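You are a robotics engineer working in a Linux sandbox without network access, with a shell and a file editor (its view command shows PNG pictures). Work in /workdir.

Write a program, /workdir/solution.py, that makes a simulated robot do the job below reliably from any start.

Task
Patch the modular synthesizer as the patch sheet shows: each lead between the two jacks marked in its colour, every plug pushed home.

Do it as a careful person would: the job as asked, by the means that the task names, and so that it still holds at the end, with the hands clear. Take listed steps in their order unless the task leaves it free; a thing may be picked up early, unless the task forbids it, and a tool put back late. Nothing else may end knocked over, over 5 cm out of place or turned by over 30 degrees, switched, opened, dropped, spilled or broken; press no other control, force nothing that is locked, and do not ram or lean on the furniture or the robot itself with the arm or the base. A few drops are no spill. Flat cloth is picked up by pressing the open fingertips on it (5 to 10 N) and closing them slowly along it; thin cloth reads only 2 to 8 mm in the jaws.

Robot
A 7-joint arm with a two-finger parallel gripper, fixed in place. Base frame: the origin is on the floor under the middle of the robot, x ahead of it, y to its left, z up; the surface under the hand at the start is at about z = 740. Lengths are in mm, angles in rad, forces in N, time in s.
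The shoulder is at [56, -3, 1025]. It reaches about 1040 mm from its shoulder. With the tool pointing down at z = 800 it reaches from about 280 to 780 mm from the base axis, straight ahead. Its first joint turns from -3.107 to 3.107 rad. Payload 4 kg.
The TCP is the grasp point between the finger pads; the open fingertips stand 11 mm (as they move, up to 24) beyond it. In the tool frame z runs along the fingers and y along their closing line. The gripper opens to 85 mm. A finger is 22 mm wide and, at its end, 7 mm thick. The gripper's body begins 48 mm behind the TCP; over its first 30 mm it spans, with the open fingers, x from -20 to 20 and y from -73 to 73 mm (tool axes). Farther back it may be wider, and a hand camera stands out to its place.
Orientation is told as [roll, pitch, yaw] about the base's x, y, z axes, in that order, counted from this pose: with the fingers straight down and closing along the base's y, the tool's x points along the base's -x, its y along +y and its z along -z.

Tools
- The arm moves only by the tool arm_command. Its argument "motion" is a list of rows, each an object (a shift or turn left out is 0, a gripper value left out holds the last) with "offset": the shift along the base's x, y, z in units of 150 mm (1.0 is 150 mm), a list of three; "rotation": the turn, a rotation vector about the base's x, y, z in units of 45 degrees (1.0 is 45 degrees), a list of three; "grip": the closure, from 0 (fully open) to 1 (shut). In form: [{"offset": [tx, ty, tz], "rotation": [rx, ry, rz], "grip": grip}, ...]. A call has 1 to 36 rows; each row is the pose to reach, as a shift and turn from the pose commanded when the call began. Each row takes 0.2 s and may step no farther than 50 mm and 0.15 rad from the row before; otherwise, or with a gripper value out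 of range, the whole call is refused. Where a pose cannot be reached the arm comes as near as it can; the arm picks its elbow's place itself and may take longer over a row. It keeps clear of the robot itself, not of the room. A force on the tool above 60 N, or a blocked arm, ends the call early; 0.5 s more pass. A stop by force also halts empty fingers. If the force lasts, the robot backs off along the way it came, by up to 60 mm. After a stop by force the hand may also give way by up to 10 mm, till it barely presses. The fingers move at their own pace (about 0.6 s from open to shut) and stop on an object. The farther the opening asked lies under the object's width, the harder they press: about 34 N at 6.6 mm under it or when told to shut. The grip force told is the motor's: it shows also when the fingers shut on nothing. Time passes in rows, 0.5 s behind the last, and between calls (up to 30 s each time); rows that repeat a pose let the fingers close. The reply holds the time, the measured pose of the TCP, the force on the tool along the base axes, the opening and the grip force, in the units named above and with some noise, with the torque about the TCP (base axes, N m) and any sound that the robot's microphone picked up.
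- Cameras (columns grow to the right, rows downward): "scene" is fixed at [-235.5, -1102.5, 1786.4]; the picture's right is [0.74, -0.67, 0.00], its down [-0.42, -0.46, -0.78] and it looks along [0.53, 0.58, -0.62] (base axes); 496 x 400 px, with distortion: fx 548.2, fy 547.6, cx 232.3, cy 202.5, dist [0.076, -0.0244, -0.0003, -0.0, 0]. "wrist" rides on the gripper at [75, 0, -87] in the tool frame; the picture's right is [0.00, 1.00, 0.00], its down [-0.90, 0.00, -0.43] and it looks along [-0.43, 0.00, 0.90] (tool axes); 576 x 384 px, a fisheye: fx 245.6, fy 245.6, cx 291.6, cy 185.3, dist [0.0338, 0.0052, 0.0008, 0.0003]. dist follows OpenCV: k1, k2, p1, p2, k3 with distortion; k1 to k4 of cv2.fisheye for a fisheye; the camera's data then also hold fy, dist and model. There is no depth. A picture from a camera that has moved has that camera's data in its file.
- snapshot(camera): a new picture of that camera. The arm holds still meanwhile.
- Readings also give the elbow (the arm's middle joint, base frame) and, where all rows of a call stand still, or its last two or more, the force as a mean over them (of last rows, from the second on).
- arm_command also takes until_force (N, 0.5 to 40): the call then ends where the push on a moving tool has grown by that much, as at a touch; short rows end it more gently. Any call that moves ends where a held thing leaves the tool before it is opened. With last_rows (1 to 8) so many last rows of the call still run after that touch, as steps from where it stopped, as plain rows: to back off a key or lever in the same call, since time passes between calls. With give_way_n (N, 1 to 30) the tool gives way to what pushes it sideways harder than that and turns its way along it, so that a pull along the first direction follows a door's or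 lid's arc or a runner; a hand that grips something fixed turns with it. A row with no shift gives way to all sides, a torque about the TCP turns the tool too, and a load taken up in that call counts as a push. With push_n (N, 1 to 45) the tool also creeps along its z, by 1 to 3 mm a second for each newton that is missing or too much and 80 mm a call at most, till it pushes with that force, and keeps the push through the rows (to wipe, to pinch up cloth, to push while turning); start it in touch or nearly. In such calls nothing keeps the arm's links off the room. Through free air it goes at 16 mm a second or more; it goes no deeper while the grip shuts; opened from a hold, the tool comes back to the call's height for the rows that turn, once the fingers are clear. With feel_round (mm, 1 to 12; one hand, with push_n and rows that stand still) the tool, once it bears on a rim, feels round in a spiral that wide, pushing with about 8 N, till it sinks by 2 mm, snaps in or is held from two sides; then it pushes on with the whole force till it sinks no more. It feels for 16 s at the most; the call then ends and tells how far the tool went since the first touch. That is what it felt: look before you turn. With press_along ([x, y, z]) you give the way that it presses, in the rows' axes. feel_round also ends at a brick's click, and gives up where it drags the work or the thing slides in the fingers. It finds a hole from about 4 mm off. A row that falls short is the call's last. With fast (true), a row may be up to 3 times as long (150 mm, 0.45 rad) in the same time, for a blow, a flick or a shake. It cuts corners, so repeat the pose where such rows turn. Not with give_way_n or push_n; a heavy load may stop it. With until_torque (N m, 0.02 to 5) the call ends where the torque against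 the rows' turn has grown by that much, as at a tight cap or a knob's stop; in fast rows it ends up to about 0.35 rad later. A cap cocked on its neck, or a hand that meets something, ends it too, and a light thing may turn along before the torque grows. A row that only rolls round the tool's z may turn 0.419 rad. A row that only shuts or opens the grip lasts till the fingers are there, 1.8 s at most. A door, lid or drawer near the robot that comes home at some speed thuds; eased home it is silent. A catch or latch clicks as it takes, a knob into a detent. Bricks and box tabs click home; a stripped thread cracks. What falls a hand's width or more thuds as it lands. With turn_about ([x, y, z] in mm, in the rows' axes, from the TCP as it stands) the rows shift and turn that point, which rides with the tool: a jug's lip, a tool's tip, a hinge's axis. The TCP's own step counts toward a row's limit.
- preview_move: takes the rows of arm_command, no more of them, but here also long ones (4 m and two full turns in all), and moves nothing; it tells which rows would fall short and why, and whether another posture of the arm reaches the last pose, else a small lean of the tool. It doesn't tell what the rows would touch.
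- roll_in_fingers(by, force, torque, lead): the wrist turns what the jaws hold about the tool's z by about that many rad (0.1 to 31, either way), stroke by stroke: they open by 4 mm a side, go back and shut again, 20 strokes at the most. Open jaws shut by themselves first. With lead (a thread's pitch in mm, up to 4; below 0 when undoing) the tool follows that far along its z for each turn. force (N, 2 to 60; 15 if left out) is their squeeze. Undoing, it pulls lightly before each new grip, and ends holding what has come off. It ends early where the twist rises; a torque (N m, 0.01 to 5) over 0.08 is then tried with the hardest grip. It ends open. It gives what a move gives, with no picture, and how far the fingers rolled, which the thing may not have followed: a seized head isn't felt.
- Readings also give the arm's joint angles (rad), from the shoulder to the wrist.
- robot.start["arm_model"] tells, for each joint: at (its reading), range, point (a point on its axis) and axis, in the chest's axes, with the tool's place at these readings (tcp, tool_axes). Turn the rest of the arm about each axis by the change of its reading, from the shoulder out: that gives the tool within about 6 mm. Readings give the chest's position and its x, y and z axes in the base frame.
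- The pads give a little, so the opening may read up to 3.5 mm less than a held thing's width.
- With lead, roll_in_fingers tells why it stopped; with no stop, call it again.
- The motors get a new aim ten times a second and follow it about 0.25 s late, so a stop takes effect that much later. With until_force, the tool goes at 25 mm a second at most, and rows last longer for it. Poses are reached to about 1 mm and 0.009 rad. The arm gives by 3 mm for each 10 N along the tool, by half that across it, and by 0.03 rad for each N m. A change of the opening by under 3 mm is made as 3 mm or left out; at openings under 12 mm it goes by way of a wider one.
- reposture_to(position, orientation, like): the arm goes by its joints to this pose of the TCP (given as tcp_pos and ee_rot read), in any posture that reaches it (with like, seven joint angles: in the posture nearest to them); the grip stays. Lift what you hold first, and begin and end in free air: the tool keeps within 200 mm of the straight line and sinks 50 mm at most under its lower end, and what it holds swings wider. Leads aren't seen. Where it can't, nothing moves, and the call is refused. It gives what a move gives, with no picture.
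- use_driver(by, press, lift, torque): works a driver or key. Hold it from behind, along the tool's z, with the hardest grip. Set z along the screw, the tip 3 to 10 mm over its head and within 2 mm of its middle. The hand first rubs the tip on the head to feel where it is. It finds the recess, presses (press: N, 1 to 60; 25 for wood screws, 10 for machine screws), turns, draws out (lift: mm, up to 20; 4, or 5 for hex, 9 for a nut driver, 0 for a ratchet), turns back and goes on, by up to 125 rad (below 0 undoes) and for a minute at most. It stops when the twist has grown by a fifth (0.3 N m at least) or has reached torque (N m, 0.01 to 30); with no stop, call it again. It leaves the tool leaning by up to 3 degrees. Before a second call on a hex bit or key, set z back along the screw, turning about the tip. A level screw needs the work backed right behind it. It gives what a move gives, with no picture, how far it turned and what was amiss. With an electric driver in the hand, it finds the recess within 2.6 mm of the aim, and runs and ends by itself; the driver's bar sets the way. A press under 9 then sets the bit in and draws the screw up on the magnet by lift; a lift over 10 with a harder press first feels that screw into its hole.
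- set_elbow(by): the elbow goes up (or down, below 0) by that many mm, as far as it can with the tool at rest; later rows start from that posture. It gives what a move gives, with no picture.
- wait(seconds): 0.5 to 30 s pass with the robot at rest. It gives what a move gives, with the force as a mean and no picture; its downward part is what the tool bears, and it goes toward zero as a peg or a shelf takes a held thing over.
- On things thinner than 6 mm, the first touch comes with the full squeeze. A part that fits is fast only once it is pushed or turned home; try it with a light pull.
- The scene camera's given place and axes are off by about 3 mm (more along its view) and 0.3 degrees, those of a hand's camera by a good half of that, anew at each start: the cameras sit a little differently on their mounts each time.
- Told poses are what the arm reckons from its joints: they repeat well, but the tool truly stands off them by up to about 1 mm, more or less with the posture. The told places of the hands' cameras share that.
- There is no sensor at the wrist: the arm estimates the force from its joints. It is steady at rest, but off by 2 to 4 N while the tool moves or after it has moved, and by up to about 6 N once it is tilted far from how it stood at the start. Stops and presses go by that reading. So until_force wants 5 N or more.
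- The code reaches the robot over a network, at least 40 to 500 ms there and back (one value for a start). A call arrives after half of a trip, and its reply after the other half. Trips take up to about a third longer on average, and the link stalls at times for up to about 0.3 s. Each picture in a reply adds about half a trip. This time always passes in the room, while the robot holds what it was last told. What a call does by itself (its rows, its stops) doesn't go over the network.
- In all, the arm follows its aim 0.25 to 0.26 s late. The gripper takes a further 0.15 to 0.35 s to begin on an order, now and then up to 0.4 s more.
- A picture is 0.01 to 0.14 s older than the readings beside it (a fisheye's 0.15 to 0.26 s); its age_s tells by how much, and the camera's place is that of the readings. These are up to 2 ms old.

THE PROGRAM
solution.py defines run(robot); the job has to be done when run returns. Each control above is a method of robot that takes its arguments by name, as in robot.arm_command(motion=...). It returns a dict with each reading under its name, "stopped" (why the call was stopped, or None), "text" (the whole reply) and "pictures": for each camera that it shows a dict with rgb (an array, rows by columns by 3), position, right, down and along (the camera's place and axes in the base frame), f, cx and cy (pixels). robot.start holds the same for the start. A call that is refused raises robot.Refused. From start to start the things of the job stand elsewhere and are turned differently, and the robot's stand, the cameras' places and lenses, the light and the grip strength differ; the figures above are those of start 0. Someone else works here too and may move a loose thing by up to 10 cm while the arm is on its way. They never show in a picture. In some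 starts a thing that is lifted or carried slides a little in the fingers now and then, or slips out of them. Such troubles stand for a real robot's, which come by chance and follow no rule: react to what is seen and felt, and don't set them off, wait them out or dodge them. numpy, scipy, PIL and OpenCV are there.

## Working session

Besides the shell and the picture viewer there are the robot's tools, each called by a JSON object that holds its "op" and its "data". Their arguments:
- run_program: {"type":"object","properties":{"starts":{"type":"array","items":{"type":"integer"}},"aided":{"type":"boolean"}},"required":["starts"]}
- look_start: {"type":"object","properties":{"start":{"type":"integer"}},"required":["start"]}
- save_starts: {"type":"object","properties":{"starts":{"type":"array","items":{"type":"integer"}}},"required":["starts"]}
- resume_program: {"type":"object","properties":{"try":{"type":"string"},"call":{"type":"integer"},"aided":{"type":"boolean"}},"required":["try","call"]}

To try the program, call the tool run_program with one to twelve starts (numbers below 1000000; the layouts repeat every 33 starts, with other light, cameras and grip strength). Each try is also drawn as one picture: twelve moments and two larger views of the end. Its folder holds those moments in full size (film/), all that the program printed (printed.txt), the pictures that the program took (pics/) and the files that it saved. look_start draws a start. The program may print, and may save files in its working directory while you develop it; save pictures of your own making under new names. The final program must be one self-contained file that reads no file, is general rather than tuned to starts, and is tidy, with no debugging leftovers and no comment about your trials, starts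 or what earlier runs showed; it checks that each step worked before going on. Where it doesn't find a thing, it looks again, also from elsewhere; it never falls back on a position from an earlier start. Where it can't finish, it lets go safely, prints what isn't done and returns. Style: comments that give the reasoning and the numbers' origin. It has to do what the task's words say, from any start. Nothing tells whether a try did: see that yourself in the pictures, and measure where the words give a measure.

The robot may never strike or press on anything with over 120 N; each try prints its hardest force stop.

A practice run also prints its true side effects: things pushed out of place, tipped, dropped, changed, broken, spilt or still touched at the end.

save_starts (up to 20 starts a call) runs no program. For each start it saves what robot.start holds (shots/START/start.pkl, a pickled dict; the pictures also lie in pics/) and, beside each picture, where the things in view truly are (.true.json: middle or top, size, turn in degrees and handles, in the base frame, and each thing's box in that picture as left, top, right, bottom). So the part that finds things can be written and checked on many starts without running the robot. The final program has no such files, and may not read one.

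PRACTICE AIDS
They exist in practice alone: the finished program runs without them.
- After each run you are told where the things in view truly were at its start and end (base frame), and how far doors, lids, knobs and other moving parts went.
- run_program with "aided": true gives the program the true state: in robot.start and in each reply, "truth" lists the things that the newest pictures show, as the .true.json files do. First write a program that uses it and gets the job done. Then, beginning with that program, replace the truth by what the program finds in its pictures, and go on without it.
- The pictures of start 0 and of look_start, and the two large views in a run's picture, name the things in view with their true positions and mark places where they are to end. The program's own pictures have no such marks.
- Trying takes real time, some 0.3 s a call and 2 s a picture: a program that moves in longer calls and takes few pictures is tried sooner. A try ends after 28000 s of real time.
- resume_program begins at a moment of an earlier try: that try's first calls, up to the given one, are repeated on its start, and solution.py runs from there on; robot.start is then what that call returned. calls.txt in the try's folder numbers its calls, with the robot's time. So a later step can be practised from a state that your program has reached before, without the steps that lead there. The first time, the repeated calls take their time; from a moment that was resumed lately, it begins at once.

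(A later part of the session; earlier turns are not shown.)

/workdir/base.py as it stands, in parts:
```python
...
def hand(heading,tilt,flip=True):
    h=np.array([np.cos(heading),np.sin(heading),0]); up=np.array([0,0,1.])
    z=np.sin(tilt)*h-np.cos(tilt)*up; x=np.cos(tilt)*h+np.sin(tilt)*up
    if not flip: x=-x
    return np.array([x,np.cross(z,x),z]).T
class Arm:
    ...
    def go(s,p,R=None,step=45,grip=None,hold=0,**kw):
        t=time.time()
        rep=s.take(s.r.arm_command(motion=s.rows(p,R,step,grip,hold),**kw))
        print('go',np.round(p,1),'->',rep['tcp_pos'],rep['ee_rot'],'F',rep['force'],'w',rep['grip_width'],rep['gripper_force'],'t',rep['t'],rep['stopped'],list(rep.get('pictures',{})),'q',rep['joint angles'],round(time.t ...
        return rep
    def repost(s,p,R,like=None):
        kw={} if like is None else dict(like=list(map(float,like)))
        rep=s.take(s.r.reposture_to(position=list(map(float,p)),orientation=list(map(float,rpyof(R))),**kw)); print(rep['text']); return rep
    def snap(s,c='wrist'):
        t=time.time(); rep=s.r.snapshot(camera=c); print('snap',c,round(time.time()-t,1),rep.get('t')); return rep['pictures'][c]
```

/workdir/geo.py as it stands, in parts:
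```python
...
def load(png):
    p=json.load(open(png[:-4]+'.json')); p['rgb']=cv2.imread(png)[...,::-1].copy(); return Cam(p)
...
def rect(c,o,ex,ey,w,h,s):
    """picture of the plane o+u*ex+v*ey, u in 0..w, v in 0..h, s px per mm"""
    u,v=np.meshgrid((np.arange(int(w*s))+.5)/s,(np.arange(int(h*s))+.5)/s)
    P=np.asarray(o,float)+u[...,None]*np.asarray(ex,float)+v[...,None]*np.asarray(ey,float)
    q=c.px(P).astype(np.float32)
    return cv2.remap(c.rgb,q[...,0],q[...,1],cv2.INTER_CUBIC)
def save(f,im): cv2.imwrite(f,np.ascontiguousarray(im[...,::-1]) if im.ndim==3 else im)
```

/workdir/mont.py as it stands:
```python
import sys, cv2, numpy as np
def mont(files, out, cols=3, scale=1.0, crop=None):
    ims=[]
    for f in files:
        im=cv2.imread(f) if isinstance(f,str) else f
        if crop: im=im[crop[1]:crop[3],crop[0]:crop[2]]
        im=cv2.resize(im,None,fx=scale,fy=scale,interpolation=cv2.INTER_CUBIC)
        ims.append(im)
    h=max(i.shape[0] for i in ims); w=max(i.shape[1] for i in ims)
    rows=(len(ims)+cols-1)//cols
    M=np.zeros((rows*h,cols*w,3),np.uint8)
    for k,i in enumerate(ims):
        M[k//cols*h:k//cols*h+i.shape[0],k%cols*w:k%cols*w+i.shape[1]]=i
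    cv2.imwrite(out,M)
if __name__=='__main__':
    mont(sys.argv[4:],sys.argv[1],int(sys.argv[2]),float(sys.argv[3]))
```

View /workdir/v/b.png

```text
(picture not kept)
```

```bash
cd /workdir; cat base.py > solution.py; cat >> solution.py <<'E'
def run(robot):
    a=Arm(robot); D=np.radians
    a.repost([520,-10,1000],hand(0,0),like=[0,0.4,0,1.5,0,1.2,0])
    H=D(-7.5); Z=Rot.from_rotvec([0,0,H]).as_matrix()
    def v(p,R):
        a.go(np.array([660,-38,0])+Z@np.array(p,float),Z@R,hold=2); a.snap()
    v([-120,0,900],hand(0,D(45)))
    v([-80,0,850],hand(0,D(60)))
    v([-60,110,810],hand(0,D(70)))
    v([-60,35,810],hand(0,D(70)))
    v([-60,-35,810],hand(0,D(70)))
    v([-60,-110,810],hand(0,D(70)))
    v([-60,-80,810],hand(D(25),D(70)))
    v([-60,80,810],hand(D(-25),D(70)))
    Rx=lambda r:Rot.from_rotvec([D(r),0,0]).as_matrix()
    v([-70,0,860],Rx(50)@hand(0,D(70)))
    v([-70,0,860],Rx(0)@hand(0,D(60)))
    v([-70,0,860],Rx(-50)@hand(0,D(70)))
    v([-70,0,860],Rx(0)@hand(0,D(60)))
    v([-80,0,1000],hand(0,D(25)))
    v([70,0,1000],hand(0,D(25)))
    v([0,-380,970],hand(0,D(60)))
    v([70,-380,950],hand(0,D(75)))
E
```

```text
(no output)
```

{"op": "run_program", "data": {"starts": [26], "aided": true}}

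```text
start 26: the program ran to its end; ended at 44 s after 33 calls; force stops 0; side effects: none; picture: runs/004_start26/film.png
truly, at the start (base frame, mm): red synthesizer lead middle [581.0, 207.0, 750.0]; red mini jack plug middle [704.0, 222.0, 753.0], turned -90.0 degrees; red mini jack plug middle [704.0, 192.0, 753.0], turned -90.0 degrees; orange synthesizer lead middle [581.0, -442.0, 750.0]; orange mini jack plug middle [704.0, -427.0, 753.0], turned -90.0 degrees; orange mini jack plug middle [704.0, -457.0, 753.0], turned -90.0 degrees; blue synthesizer lead middle [581.0, -326.0, 750.0]; blue mini jack plug middle [704.0, -311.0, 753.0], turned -90.0 degrees; blue mini jack plug middle [704.0, -341.0, 753.0], turned -90.0 degrees; purple synthesizer lead middle [581.0, -384.0, 750.0]; purple mini jack plug middle [704.0, -369.0, 753.0], turned -90.0 degrees; purple mini jack plug middle [704.0, -399.0, 753.0], turned -90.0 degrees; yellow synthesizer lead middle [581.0, 265.0, 750.0]; yellow mini jack plug middle [704.0, 280.0, 753.0], turned -90.0 degrees; yellow mini jack plug middle [704.0, 250.0, 753.0], turned -90.0 degrees; green synthesizer lead middle [581.0, -268.0, 750.0]
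truly, at the end (base frame, mm): red synthesizer lead middle [581.0, 207.0, 750.0]; red mini jack plug middle [704.0, 222.0, 753.0], turned -90.0 degrees; red mini jack plug middle [704.0, 192.0, 753.0], turned -90.0 degrees; orange synthesizer lead middle [581.0, -442.0, 750.0]; orange mini jack plug middle [704.0, -427.0, 753.0], turned -90.0 degrees; orange mini jack plug middle [704.0, -457.0, 753.0], turned -90.0 degrees; blue synthesizer lead middle [581.0, -326.0, 750.0]; blue mini jack plug middle [704.0, -311.0, 753.0], turned -90.0 degrees; blue mini jack plug middle [704.0, -341.0, 753.0], turned -90.0 degrees; purple synthesizer lead middle [581.0, -384.0, 750.0]; purple mini jack plug middle [704.0, -369.0, 753.0], turned -90.0 degrees; purple mini jack plug middle [704.0, -399.0, 753.0], turned -90.0 degrees; yellow synthesizer lead middle [581.0, 265.0, 750.0]; yellow mini jack plug middle [704.0, 280.0, 753.0], turned -90.0 degrees; yellow mini jack plug middle [704.0, 250.0, 753.0], turned -90.0 degrees; green synthesizer lead middle [581.0, -268.0, 750.0]
2] [-0.019, 1.224, 2.995] F [2.1, -1.2, -1.9] w 85.1 0.2 t 15.6 None [] q [0.422, 1.155, 0.337, 2.417, -0.257, -1.511, -0.433] 1.7
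snap wrist 2.2 None
go [595.9 -64.9 810. ] -> [596.2, -64.4, 809.5] [-0.002, 1.219, 3.007] F [1.8, -0.7, -1.5] w 85.1 0.1 t 17.1 None [] q [0.246, 1.197, 0.442, 2.45, -0.04, -1.637, -0.457] 1.8
snap wrist 2.1 None
go [ 586.2 -139.2  810. ] -> [585.7, -139.4, 810.2] [0.014, 1.225, 3.021] F [3.1, -0.2, -1.8] w 85.1 0.1 t 18.7 None [] q [0.058, 1.239, 0.581, 2.429, 0.195, -1.744, -0.475] 1.5
snap wrist 2.2 None
go [ 590.1 -109.5  810. ] -> [590.2, -110.0, 810.2] [-0.01, 1.218, -2.843] F [0.9, -1.4, -1.1] w 85.1 0.0 t 20.6 None [] q [-0.138, 1.225, 0.705, 2.241, 0.819, -1.838, -0.312] 2.6
snap wrist 3.4 None
go [611.   49.1 810. ] -> [610.9, 49.5, 810.3] [0.014, 1.222, 2.59] F [0.9, -1.0, -5.5] w 85.1 0.1 t 23.7 None [] q [0.386, 1.094, -0.276, 2.072, -1.107, -1.442, 0.113] 3.8
snap wrist 2.6 None
go [590.6 -28.9 860. ] -> [590.7, -28.7, 859.8] [-1.29, 0.647, 1.883] F [1.2, -0.7, -1.5] w 85.1 0.0 t 26.5 None [] q [-0.351, 1.112, -0.061, 2.471, 0.443, -1.723, -0.665] 4.2
snap wrist 3.5 None
go [590.6 -28.9 860. ] -> [590.5, -28.9, 860.4] [-0.012, 1.047, 3.0] F [1.9, -2.0, -3.1] w 85.1 0.0 t 29.0 None [] q [0.127, 0.766, 0.152, 2.466, -0.079, -1.119, -0.136] 2.5
snap wrist 1.9 None
go [590.6 -28.9 860. ] -> [591.0, -28.8, 859.6] [1.295, 0.649, -2.143] F [1.1, 0.0, -4.0] w 85.1 0.1 t 31.5 None [] q [0.648, 1.121, 0.396, 2.407, -0.693, -1.353, 0.394] 2.8
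snap wrist 2.9 None
go [590.6 -28.9 860. ] -> [590.5, -28.8, 860.2] [0.011, 1.049, 3.023] F [1.8, -1.7, -2.1] w 85.1 0.2 t 34.0 None [] q [0.143, 0.768, 0.169, 2.466, -0.079, -1.119, -0.136] 2.9
snap wrist 1.9 None
go [ 580.7  -27.6 1000. ] -> [580.5, -27.9, 1000.0] [0.0, 0.436, 3.007] F [2.2, -1.4, -2.7] w 85.1 0.0 t 37.0 None [] q [0.204, 0.276, 0.298, 1.798, -0.084, 0.644, -0.012] 3.2
snap wrist 2.7 None
go [ 729.4  -47.1 1000. ] -> [729.9, -47.4, 998.7] [0.0, 0.436, 3.007] F [1.6, -1.9, -1.4] w 85.1 0.2 t 38.9 None [] q [0.086, 0.611, 0.257, 1.264, -0.173, 0.85, 0.045] 1.7
snap wrist 1.8 None
go [ 610.4 -414.7  970. ] -> [610.2, -415.1, 971.1] [0.009, 1.046, 3.019] F [2.1, -3.9, -2.4] w 85.1 0.2 t 42.1 None [] q [-1.511, 0.942, -1.026, 1.702, -0.349, 0.033, 1.29] 4.5
snap wrist 3.5 None
go [ 679.8 -423.9  950. ] -> [679.5, -423.5, 949.9] [0.002, 1.309, 3.018] F [2.1, -2.8, -1.4] w 85.1 0.0 t 43.6 None [] q [-1.499, 1.389, -1.309, 1.63, -0.166, -0.201, 1.51] 2.2
snap wrist 2.4 None
```

```bash
cd /workdir && ls runs/004_start26/pics/*wrist.png; python3 mont.py v/a.png 4 0.8 $(ls runs/004_start26/pics/*wrist.png | tail -16)
```

```text
runs/004_start26/pics/000_wrist.png
runs/004_start26/pics/004_wrist.png
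runs/004_start26/pics/006_wrist.png
runs/004_start26/pics/009_wrist.png
runs/004_start26/pics/011_wrist.png
runs/004_start26/pics/013_wrist.png
runs/004_start26/pics/015_wrist.png
runs/004_start26/pics/018_wrist.png
runs/004_start26/pics/020_wrist.png
runs/004_start26/pics/023_wrist.png
runs/004_start26/pics/025_wrist.png
runs/004_start26/pics/028_wrist.png
runs/004_start26/pics/030_wrist.png
runs/004_start26/pics/033_wrist.png
runs/004_start26/pics/035_wrist.png
runs/004_start26/pics/038_wrist.png
runs/004_start26/pics/040_wrist.png
```

View /workdir/v/a.png

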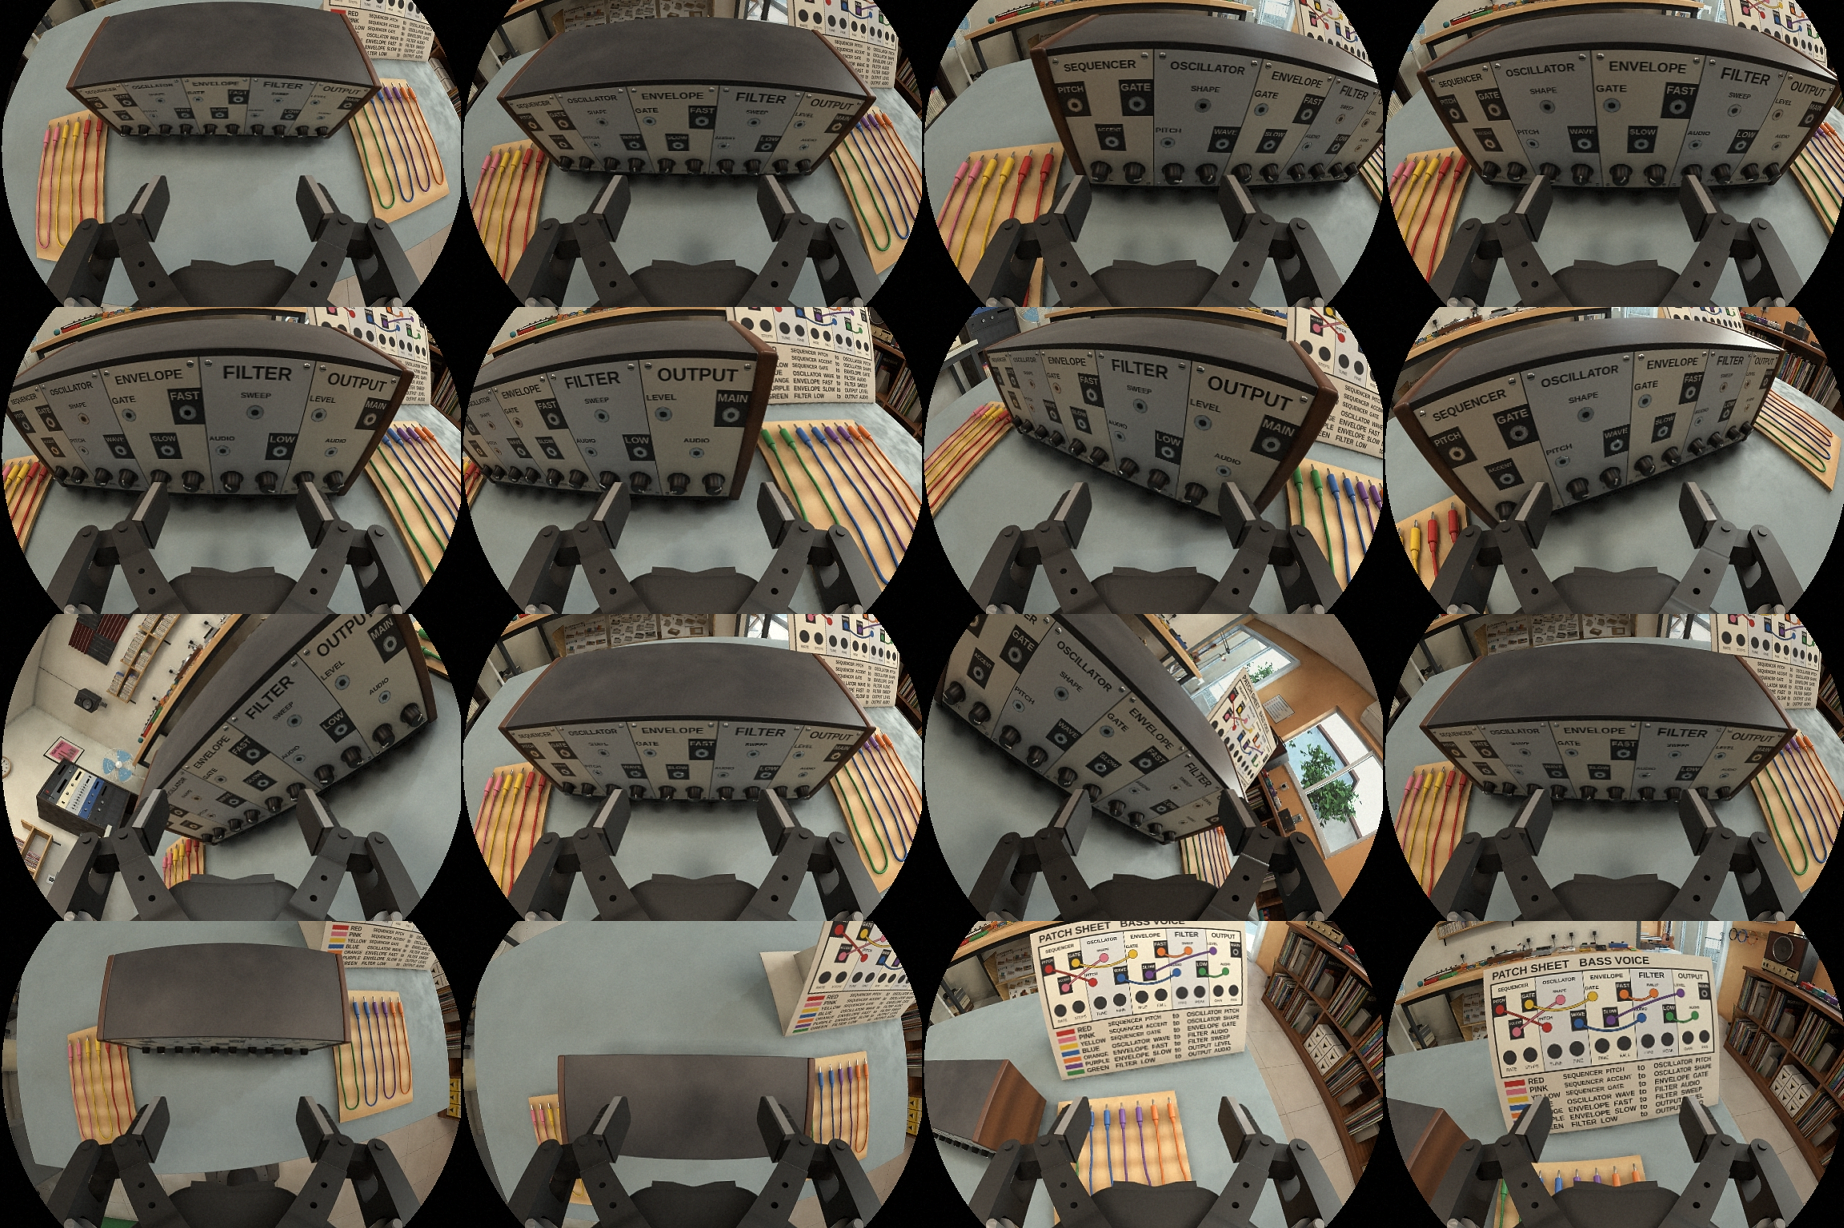

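```bash
cd /workdir && cat > fitpanel.py <<'E'
from geo import *
import copy
from scipy.optimize import least_squares
names=['006','009','011','013','015','018','020','023','025','028']
cams=[load(f'runs/004_start26/pics/{n}_wrist.png') for n in names]
def adj(c,m):
    c=copy.copy(c); c.pos=c.pos+c.R@m[:3]; c.R=c.R@Rot.from_rotvec(m[3:6]/100).as_matrix(); return c
def frame(p):
    h=np.radians(p[1]); n=np.array([np.cos(h),np.sin(h),0]); r=np.array([np.sin(h),-np.cos(h),0])
    return np.array([660,-38,740.])+n*p[0],r,n
def R_(c,p,s=3): 
    o,r,n=frame(p); return rect(c,o-185*r+[0,0,150],r,[0,0,-1],370,150,s)
def gray(im): return cv2.GaussianBlur(im.astype(np.float32).mean(2),(0,0),1.5)
def hp(g): return g-cv2.GaussianBlur(g,(0,0),15)
if __name__=='__main__':
    best=None
    for d in np.arange(-20,20,2.):
        for h in np.arange(-11,-4,1.):
            A=[hp(gray(R_(cams[i],[d,h],1)))[20:100,60:310] for i in (0,2,3)]
            s=sum((a*b).sum()/np.sqrt((a*a).sum()*(b*b).sum()) for a,b in ((A[0],A[1]),(A[1],A[2])))
            if best is None or s>best[0]: best=(s,d,h)
    print(best)
    save('v/a.png',np.vstack([np.hstack([R_(cams[i],best[1:],2.5) for i in r]) for r in ((1,2),(3,4),(7,9))]))
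E
python3 fitpanel.py
```

```text
(np.float32(1.9429775), np.float64(-12.0), np.float64(-8.0))
```

View /workdir/v/a.png

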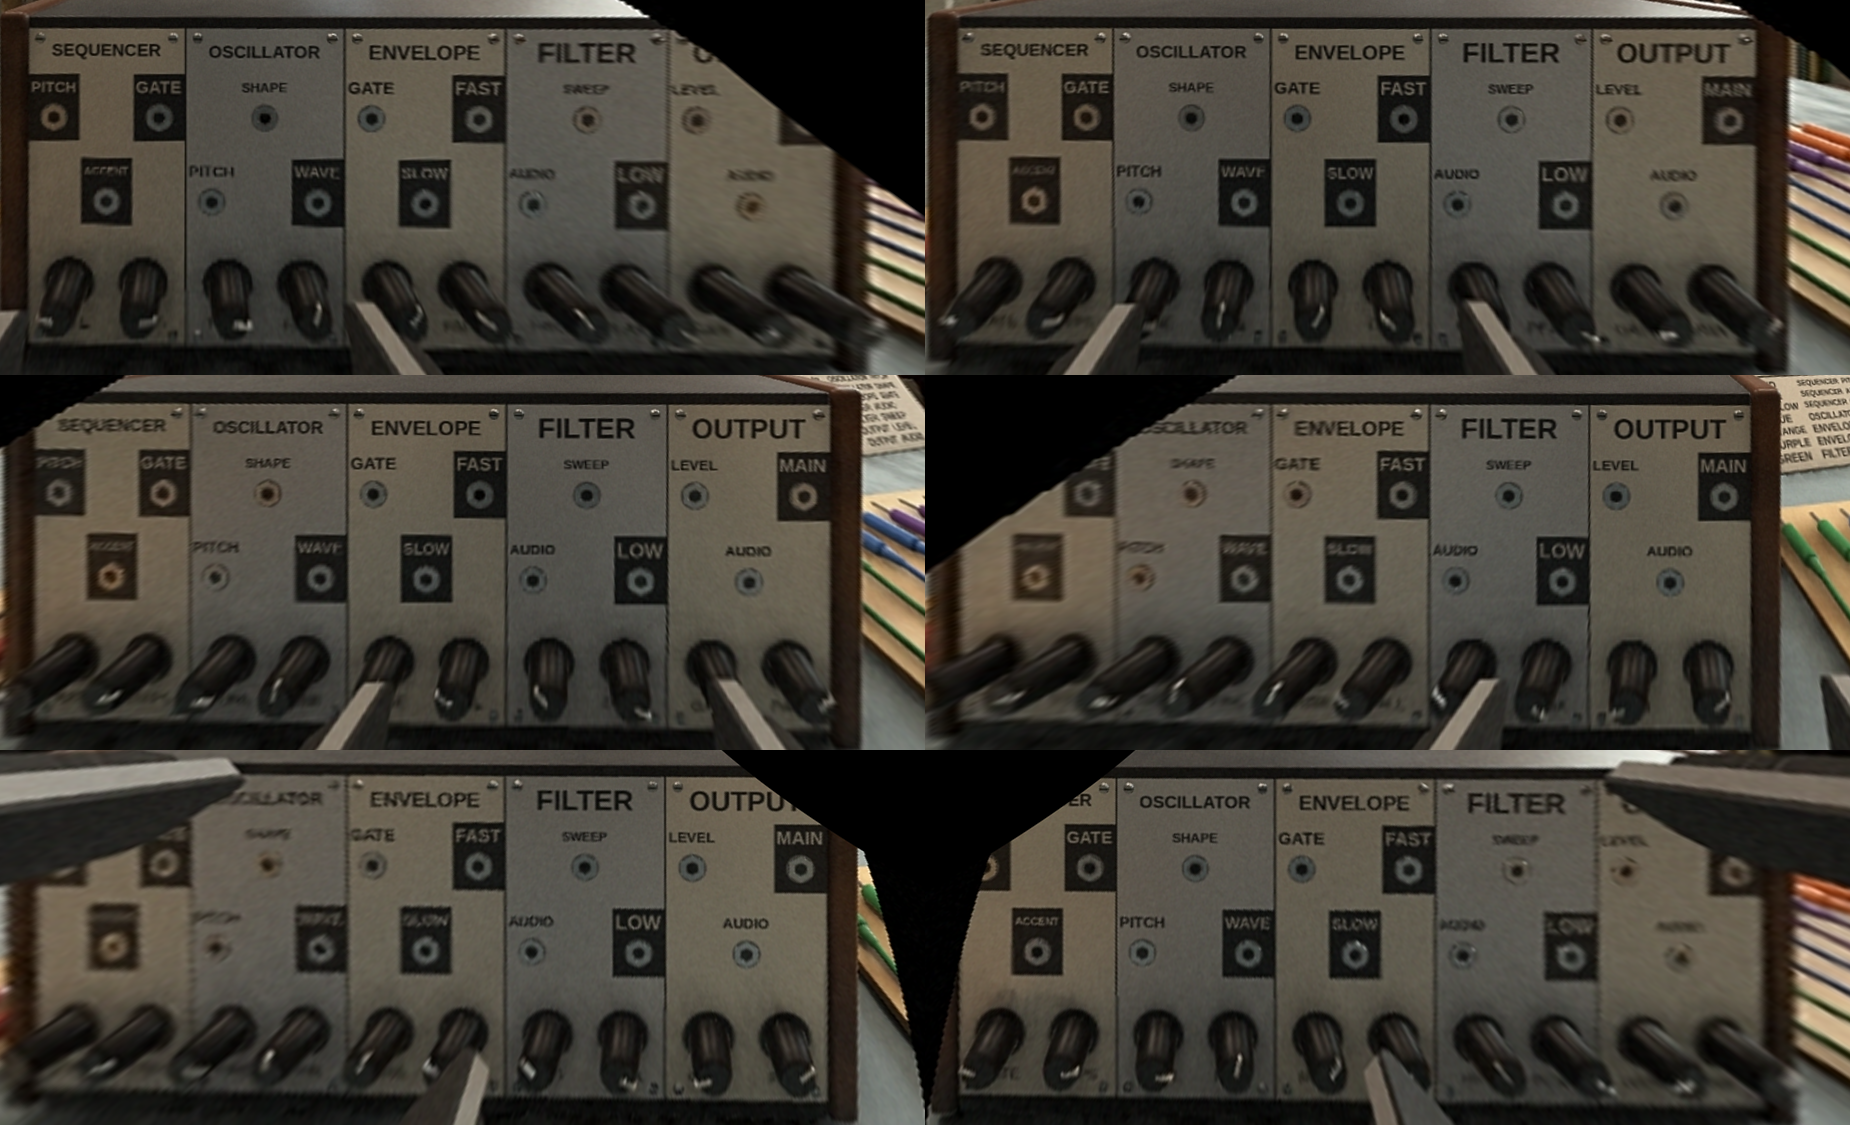

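```bash
cd /workdir && cat > fit2.py <<'E'
from fitpanel import *
S=2.5
u,v=np.meshgrid((np.arange(int(370*S))+.5)/S-185,150-(np.arange(int(150*S))+.5)/S)
n=len(cams)
fm=np.ones((384,576),np.uint8)
cv2.fillPoly(fm,[np.array([[0,384],[0,330],[120,255],[170,205],[215,205],[215,300],[365,300],[365,205],[410,205],[460,255],[576,330],[576,384]])],0)
yy,xx=np.mgrid[:384,:576]; fm[np.hypot(xx-290,yy-188)>270]=0; fm[:3]=0
G=[np.log(c.rgb.astype(np.float32).mean(2)+15) for c in cams]
def warp(i,x,img=None):
    o,r,nn=frame(x[:2]); c=adj(adj(cams[i],x[2:8]),x[8+6*i:14+6*i])
    q=c.px(o+u[...,None]*r+v[...,None]*np.array([0,0,1.])).astype(np.float32)
    m=cv2.remap(fm,q[...,0],q[...,1],cv2.INTER_NEAREST)>0
    res=np.minimum(np.linalg.norm(np.gradient(q,axis=0),axis=2),np.linalg.norm(np.gradient(q,axis=1),axis=2))*S
    return cv2.remap(G[i] if img is None else img,q[...,0],q[...,1],cv2.INTER_CUBIC),m,res
def f(g,s): return cv2.GaussianBlur(g,(0,0),s*S)-cv2.GaussianBlur(g,(0,0),5*S)
x=np.zeros(8+6*n); x[:2]=-12,-8
roi=(abs(u)<158)&(v>52)&(v<134)
for it,s in enumerate([1.5,1.5,1,1,.7,.7,.7,.7,.7,.7]):
    W=[warp(i,x) for i in range(n)]
    F=[f(w[0],s) for w in W]; wt=[cv2.erode(w[1].astype(np.uint8),np.ones((25,25)))*np.minimum(w[2],1.5)**2*roi for w in W]
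    sw=sum(wt)+1e-9
    J=[]
    for i in range(n):
        Ji=np.zeros((roi.sum()//3+1,len(x)),np.float32)
        for k in list(range(8))+list(range(8+6*i,14+6*i)):
            y=x.copy(); y[k]+=.05; d=((f(warp(i,y)[0],s)-F[i])/.05)[roi][::3]; Ji[:len(d),k]=d
        J.append(Ji[:len(d)])
    w=[a[roi][::3] for a in wt]; r=[a[roi][::3] for a in F]; s_=sum(w)+1e-9
    Jm=sum(a[:,None]*b for a,b in zip(w,J))/s_[:,None]; rm=sum(a*b for a,b in zip(w,r))/s_
    H=np.zeros((len(x),)*2); g=np.zeros(len(x)); E=0
    for i in range(n):
        A=J[i]-Jm; e=r[i]-rm; ww=w[i]/(1+(e/.08)**2); H+=A.T@(A*ww[:,None]); g+=A.T@(ww*e); E+=(ww*e*e).sum()
    pr=np.r_[100,100,[2]*3,[.3]*3,np.tile([.4]*3+[.1]*3,n)]**-2.*.3
    x-=np.linalg.solve(H+np.diag(pr),g+pr*x)
    print(it,round(E,1),x[:8].round(2))
print(x[8:].reshape(-1,6).round(2))
W=[warp(i,x,cams[i].rgb) for i in range(n)]
wt=[cv2.erode(w[1].astype(np.uint8),np.ones((15,15)))*w[2]**5 for w in W]
T=sum(a[...,None]*b[0] for a,b in zip(wt,W))/(sum(wt)+1e-9)[...,None]
np.save('panel.npy',T); np.save('panelx.npy',x)
save('v/a.png',cv2.resize(np.clip(T*1.6,0,255).astype(np.uint8),None,fx=2,fy=2,interpolation=cv2.INTER_CUBIC))
E
time python3 fit2.py
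```

```text
0 579.6 [-12.2   -8.11   0.47   0.1   -0.15   0.05  -0.18   0.06]
1 222.3 [-1.222e+01 -8.290e+00  6.700e-01 -1.000e-02 -2.900e-01 -0.000e+00
 -2.000e-01  9.000e-02]
2 218.5 [-12.24  -8.39   0.69  -0.04  -0.32   0.    -0.19   0.14]
3 209.8 [-12.25  -8.45   0.71  -0.05  -0.39   0.    -0.17   0.16]
4 301.0 [-12.29  -8.47   0.73   0.    -0.43   0.02  -0.16   0.15]
5 299.3 [-12.35  -8.49   0.73   0.05  -0.48   0.04  -0.15   0.15]
6 298.8 [-12.39  -8.5    0.74   0.08  -0.52   0.04  -0.14   0.15]
7 298.5 [-12.42  -8.52   0.73   0.1   -0.54   0.04  -0.13   0.16]
8 298.4 [-12.46  -8.53   0.75   0.13  -0.59   0.04  -0.13   0.16]
9 298.4 [-12.49  -8.54   0.76   0.16  -0.63   0.05  -0.12   0.15]
[[ 0.03 -0.54 -0.01 -0.08 -0.06 -0.06]
 [ 0.27  0.03  0.06  0.08  0.02  0.02]
 [ 0.22  0.25  0.02  0.07 -0.06 -0.  ]
 [-0.23  0.07  0.25  0.04 -0.03  0.  ]
 [ 0.36  0.2   0.03  0.06  0.06  0.06]
 [ 0.57  0.31 -0.14  0.08  0.11 -0.04]
 [-0.99  0.2   0.05 -0.06 -0.08  0.09]
 [ 0.64 -0.05  0.05 -0.18  0.05 -0.07]
 [ 0.09 -0.2   0.14 -0.15 -0.06 -0.1 ]
 [-0.99 -0.23 -0.44  0.16  0.05  0.11]]
real	1m50.143s
user	1m53.564s
sys	0m4.380s
```

View /workdir/v/a.png

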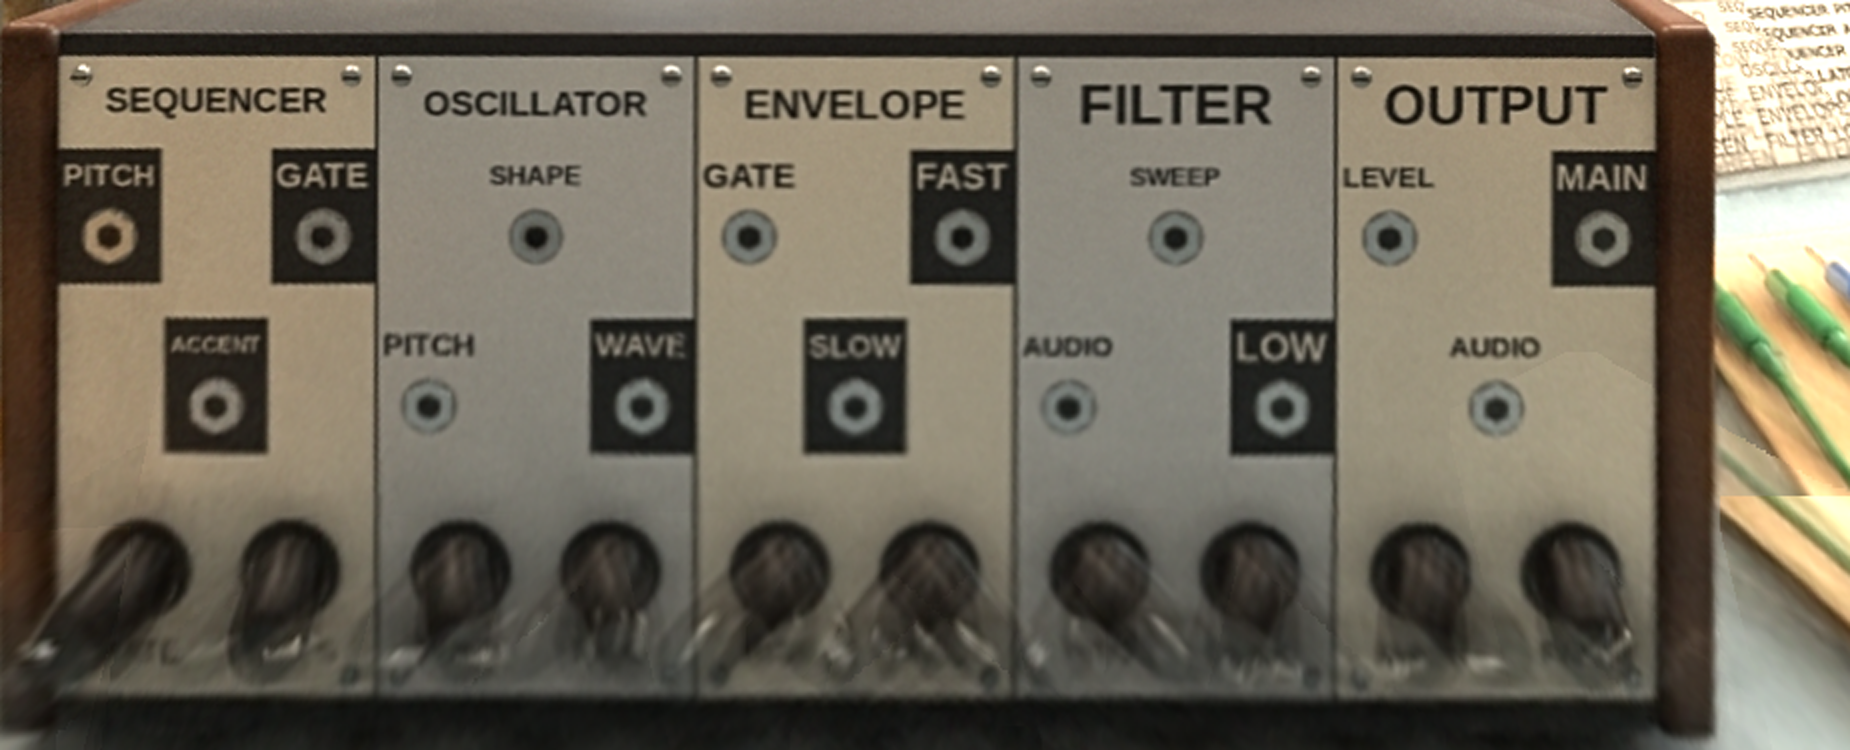

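```bash
cd /workdir && cat base.py > solution.py; cat >> solution.py <<'E'
def run(robot):
    a=Arm(robot); D=np.radians; up=np.array([0,0,1.])
    a.repost([600,-200,950],hand(0,0),like=[0,0.4,0,1.5,0,1.2,0])
    H=D(-8.54); n=np.array([np.cos(H),np.sin(H),0]); r=np.array([np.sin(H),-np.cos(H),0])
    O=np.array([660,-38,0])-12.49*n-13.8*r
    jack=lambda k:O+r*k*64/3+up*(842.5 if k%2 else 808.5)
    T=D(10); REACH=20.3
    def tcp(G,R): return np.asarray(G,float)-R[:,2]*REACH
    G=np.array([704+25-29.5,-283,753.5]); R=hand(0,T)
    a.go(tcp(G+up*30,R),R,grip=1-25/85,hold=2); a.snap()
    a.go(tcp(G+up*3,R),R,step=10,hold=2)
    for k in range(4): a.go(a.p-up*1.5,R,hold=2)
    a.snap()
    a.go(tcp(G,R),R,hold=1)
    print(a.go(a.p,R,grip=1,hold=1)['text']); a.snap()
    a.go(a.p+up*100,R,step=25,hold=1); a.snap(); a.snap('scene')
    R=hand(H,T); J=jack(6)
    a.go(tcp(J-n*110+up*40,R),R,step=25)
    a.go(tcp(J-n*110,R),R,step=25,hold=1); a.snap(); a.snap('scene')
    a.go(tcp(J-n*(29.5+4),R),R,step=25,hold=2); a.snap()
    for k in range(9):
        rep=a.go(a.p+n*2.5,R,hold=2)
        if 'sound' in rep['text']: print(rep['text'])
        if -np.dot(rep['force'],n)>20: break
    print('depth',np.dot(a.p-tcp(J,R),n)+29.5); print(rep['text'])
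    a.snap('scene')
    a.go(a.p,R,grip=1-20/85,hold=1)
    a.go(a.p-R[:,2]*40,R,step=20)
    a.go(a.p-n*110,R,step=30,hold=1); a.snap(); a.snap('scene')
    a.go([620,-230,900],R,hold=1); a.snap()
E
```

```text
(no output)
```

{"op": "run_program", "data": {"starts": [26], "aided": true}}

```text
start 26: the program ran to its end; ended at 42 s after 38 calls; force stops 0; side effects: none; picture: runs/005_start26/film.png
truly, at the start (base frame, mm): red synthesizer lead middle [581.0, 207.0, 750.0]; red mini jack plug middle [704.0, 222.0, 753.0], turned -90.0 degrees; red mini jack plug middle [704.0, 192.0, 753.0], turned -90.0 degrees; orange synthesizer lead middle [581.0, -442.0, 750.0]; orange mini jack plug middle [704.0, -427.0, 753.0], turned -90.0 degrees; orange mini jack plug middle [704.0, -457.0, 753.0], turned -90.0 degrees; blue synthesizer lead middle [581.0, -326.0, 750.0]; blue mini jack plug middle [704.0, -311.0, 753.0], turned -90.0 degrees; blue mini jack plug middle [704.0, -341.0, 753.0], turned -90.0 degrees; purple synthesizer lead middle [581.0, -384.0, 750.0]; purple mini jack plug middle [704.0, -369.0, 753.0], turned -90.0 degrees; purple mini jack plug middle [704.0, -399.0, 753.0], turned -90.0 degrees; yellow synthesizer lead middle [581.0, 265.0, 750.0]; yellow mini jack plug middle [704.0, 280.0, 753.0], turned -90.0 degrees; yellow mini jack plug middle [704.0, 250.0, 753.0], turned -90.0 degrees; green synthesizer lead middle [581.0, -268.0, 750.0]
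truly, at the end (base frame, mm): red synthesizer lead middle [581.0, 207.0, 750.0]; red mini jack plug middle [704.0, 222.0, 753.0], turned -90.0 degrees; red mini jack plug middle [704.0, 192.0, 753.0], turned -90.0 degrees; orange synthesizer lead middle [581.0, -442.0, 750.0]; orange mini jack plug middle [704.0, -427.0, 753.0], turned -90.0 degrees; orange mini jack plug middle [704.0, -457.0, 753.0], turned -90.0 degrees; blue synthesizer lead middle [581.0, -326.0, 750.0]; blue mini jack plug middle [704.0, -312.0, 753.0], turned -91.0 degrees; blue mini jack plug middle [704.0, -341.0, 753.0], turned -90.0 degrees; purple synthesizer lead middle [581.0, -384.0, 750.0]; purple mini jack plug middle [704.0, -369.0, 753.0], turned -90.0 degrees; purple mini jack plug middle [704.0, -399.0, 753.0], turned -90.0 degrees; yellow synthesizer lead middle [581.0, 265.0, 750.0]; yellow mini jack plug middle [704.0, 280.0, 753.0], turned -90.0 degrees; yellow mini jack plug middle [704.0, 250.0, 753.0], turned -90.0 degrees; green synthesizer lead middle [540.0, -218.0, 769.0]
.6] -> [598.6, -143.6, 829.8] [-0.005, 0.169, 2.99] F [-5.1, 0.7, 2.4] w 10.3 28.0 t 28.8 None [] q [-0.246, 0.705, 0.052, 1.599, -0.098, 0.675, 0.202] 3.6
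go [ 601.1 -144.   829.8] -> [598.5, -143.5, 829.7] [0.004, 0.171, 2.995] F [-8.7, 3.1, 4.6] w 10.3 29.0 t 30.0 None [] q [-0.236, 0.703, 0.058, 1.604, -0.091, 0.668, 0.197] 3.5
go [ 601.  -143.9  829.7] -> [598.6, -143.4, 829.8] [0.0, 0.169, 2.988] F [-12.2, 3.9, 6.0] w 10.3 28.7 t 31.2 None [] q [-0.239, 0.705, 0.058, 1.6, -0.094, 0.674, 0.195] 3.0
go [ 601.1 -143.8  829.8] -> [605.6, -144.8, 829.9] [-0.004, 0.187, 2.993] F [-6.1, 2.7, 1.6] w 10.3 28.7 t 32.4 None [] q [-0.246, 0.709, 0.049, 1.595, -0.098, 0.658, 0.204] 3.7
go [ 608.1 -145.2  829.9] -> [607.1, -144.6, 830.5] [0.003, 0.169, 2.993] F [-9.1, 4.1, 4.3] w 10.3 28.8 t 33.6 None [] q [-0.234, 0.717, 0.059, 1.569, -0.091, 0.689, 0.192] 3.6
go [ 609.6 -145.   830.5] -> [607.5, -144.8, 830.6] [-0.002, 0.168, 2.997] F [-13.2, 4.9, 6.3] w 10.3 29.0 t 34.7 None [] q [-0.239, 0.719, 0.056, 1.564, -0.093, 0.695, 0.199] 3.4
go [ 610.  -145.2  830.6] -> [611.3, -145.5, 830.5] [0.002, 0.176, 2.992] F [-7.7, 2.7, 4.0] w 10.3 28.9 t 35.9 None [] q [-0.236, 0.723, 0.058, 1.56, -0.094, 0.686, 0.192] 4.6
depth 13.31875519811151
t: 35.9
tcp_pos: [611.3, -145.5, 830.5]
ee_rot: [0.002, 0.176, 2.992]
force: [-7.7, 2.7, 4.0]
mean force: [-7.67, 2.62, 4.03]
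wrist_torque: [0.07, 0.26, 0.1]
grip_width: 10.3
gripper_force: 28.9
joint angles: [-0.236, 0.723, 0.058, 1.56, -0.094, 0.686, 0.192]
elbow: [329.9, -70.0, 1340.0]
joints allow a turn about the tool's z of: [4.014, -3.665]
chest position: [-0.4, 0.1, 1024.7]
chest axes: [[1.0, 0.0, 0.0003], [0.0, 1.0, -0.0001], [-0.0003, 0.0001, 1.0]]
heard: snap
snap scene 1.5 None
go [ 611.3 -145.5  830.5] -> [614.5, -148.4, 829.7] [0.0, 0.183, 2.985] F [-2.2, -1.5, -0.4] w 19.1 0.1 t 37.5 None [] q [-0.241, 0.728, 0.058, 1.555, -0.096, 0.681, 0.192] 4.6
go [ 607.6 -147.4  869.1] -> [609.9, -147.2, 868.5] [0.0, 0.182, 2.993] F [3.2, -1.1, -3.5] w 19.6 0.1 t 38.6 None [] q [-0.241, 0.66, 0.059, 1.536, -0.087, 0.768, 0.194] 2.8
go [ 501.1 -130.9  868.5] -> [500.7, -130.4, 869.0] [0.0, 0.175, 2.993] F [2.1, -0.2, -2.1] w 19.6 0.0 t 40.2 None [] q [-0.278, 0.466, 0.044, 1.913, -0.087, 0.593, 0.236] 2.3
snap wrist 2.0 None
snap scene 1.1 None
go [ 620 -230  900] -> [620.4, -230.0, 899.8] [0.0, 0.173, 2.993] F [1.7, -2.2, -1.3] w 19.6 0.1 t 42.1 None [] q [-0.389, 0.705, 0.049, 1.328, -0.096, 0.944, 0.325] 2.0
snap wrist 1.8 None
```

```bash
cd /workdir && grep -E "^go|heard" runs/005_start26/printed.txt | sed 's/ q \[.*\]//' ; python3 mont.py v/a.png 3 1.05 $(ls runs/005_start26/pics/*.png | tail -n +3)
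```

```text
go [ 696.  -283.   803.5] -> [695.0, -283.2, 803.4] [0.0, 0.171, 3.14] F [0.1, -2.8, 0.0] w 25.3 0.1 t 8.8 None [] 4.5
go [ 696.  -283.   776.5] -> [696.2, -282.9, 776.5] [0.0, 0.171, 3.14] F [1.7, -0.8, -2.0] w 25.3 0.1 t 10.5 None [] 3.2
go [ 696.2 -282.9  775. ] -> [696.4, -282.5, 774.5] [0.002, 0.182, -3.142] F [2.5, -0.8, -0.8] w 25.3 0.1 t 11.7 None [] 2.9
go [ 696.4 -282.5  773. ] -> [696.8, -282.7, 774.3] [-0.004, 0.176, 3.142] F [1.8, -0.5, -1.7] w 25.3 0.0 t 12.9 None [] 4.2
go [ 696.8 -282.7  772.8] -> [696.9, -282.5, 773.7] [0.004, 0.171, -3.142] F [1.3, -0.7, 0.7] w 25.3 0.1 t 14.1 None [] 4.2
go [ 696.9 -282.5  772.2] -> [697.0, -281.8, 773.1] [-0.002, 0.178, -3.141] F [0.8, 0.5, 3.7] w 25.3 0.2 t 15.2 None [] 4.2
go [ 696.  -283.   773.5] -> [696.3, -282.7, 773.1] [0.002, 0.174, -3.14] F [3.6, 1.1, 0.9] w 25.5 0.7 t 16.4 None [] 3.0
go [ 696.3 -282.7  773.1] -> [695.4, -283.0, 773.6] [0.002, 0.174, -3.14] F [2.7, -1.1, 3.9] w 10.3 28.9 t 17.4 None [] 3.0
go [ 695.4 -283.   873.6] -> [695.5, -284.0, 870.7] [-0.003, 0.173, 3.14] F [1.8, 0.4, -0.3] w 10.3 28.8 t 19.1 None [] 6.7
go [ 518.4 -132.2  868.5] -> [518.5, -132.1, 869.0] [-0.001, 0.173, 2.995] F [2.0, -1.4, -2.1] w 10.3 29.0 t 21.9 None [] 10.0
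go [ 518.4 -132.2  828.5] -> [518.0, -131.6, 827.4] [0.003, 0.178, 2.986] F [2.2, -1.4, -1.4] w 10.3 28.4 t 23.1 None [] 4.2
go [ 594.1 -143.6  828.5] -> [594.3, -144.3, 829.1] [-0.002, 0.176, 2.995] F [0.9, 0.2, 1.0] w 10.3 28.8 t 25.1 None [] 6.0
go [ 596.8 -144.7  829.1] -> [597.1, -144.2, 828.9] [-0.002, 0.176, 2.995] F [1.8, -1.4, -0.2] w 10.3 28.9 t 26.5 None [] 3.9
go [ 599.6 -144.6  828.9] -> [598.1, -144.2, 829.6] [0.003, 0.168, 2.997] F [-1.0, 0.5, 1.4] w 10.3 28.4 t 27.6 None [] 3.0
go [ 600.6 -144.6  829.6] -> [598.6, -143.6, 829.8] [-0.005, 0.169, 2.99] F [-5.1, 0.7, 2.4] w 10.3 28.0 t 28.8 None [] 3.6
go [ 601.1 -144.   829.8] -> [598.5, -143.5, 829.7] [0.004, 0.171, 2.995] F [-8.7, 3.1, 4.6] w 10.3 29.0 t 30.0 None [] 3.5
go [ 601.  -143.9  829.7] -> [598.6, -143.4, 829.8] [0.0, 0.169, 2.988] F [-12.2, 3.9, 6.0] w 10.3 28.7 t 31.2 None [] 3.0
go [ 601.1 -143.8  829.8] -> [605.6, -144.8, 829.9] [-0.004, 0.187, 2.993] F [-6.1, 2.7, 1.6] w 10.3 28.7 t 32.4 None [] 3.7
go [ 608.1 -145.2  829.9] -> [607.1, -144.6, 830.5] [0.003, 0.169, 2.993] F [-9.1, 4.1, 4.3] w 10.3 28.8 t 33.6 None [] 3.6
go [ 609.6 -145.   830.5] -> [607.5, -144.8, 830.6] [-0.002, 0.168, 2.997] F [-13.2, 4.9, 6.3] w 10.3 29.0 t 34.7 None [] 3.4
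go [ 610.  -145.2  830.6] -> [611.3, -145.5, 830.5] [0.002, 0.176, 2.992] F [-7.7, 2.7, 4.0] w 10.3 28.9 t 35.9 None [] 4.6
heard: snap
go [ 611.3 -145.5  830.5] -> [614.5, -148.4, 829.7] [0.0, 0.183, 2.985] F [-2.2, -1.5, -0.4] w 19.1 0.1 t 37.5 None [] 4.6
go [ 607.6 -147.4  869.1] -> [609.9, -147.2, 868.5] [0.0, 0.182, 2.993] F [3.2, -1.1, -3.5] w 19.6 0.1 t 38.6 None [] 2.8
go [ 501.1 -130.9  868.5] -> [500.7, -130.4, 869.0] [0.0, 0.175, 2.993] F [2.1, -0.2, -2.1] w 19.6 0.0 t 40.2 None [] 2.3
go [ 620 -230  900] -> [620.4, -230.0, 899.8] [0.0, 0.173, 2.993] F [1.7, -2.2, -1.3] w 19.6 0.1 t 42.1 None [] 2.0
```

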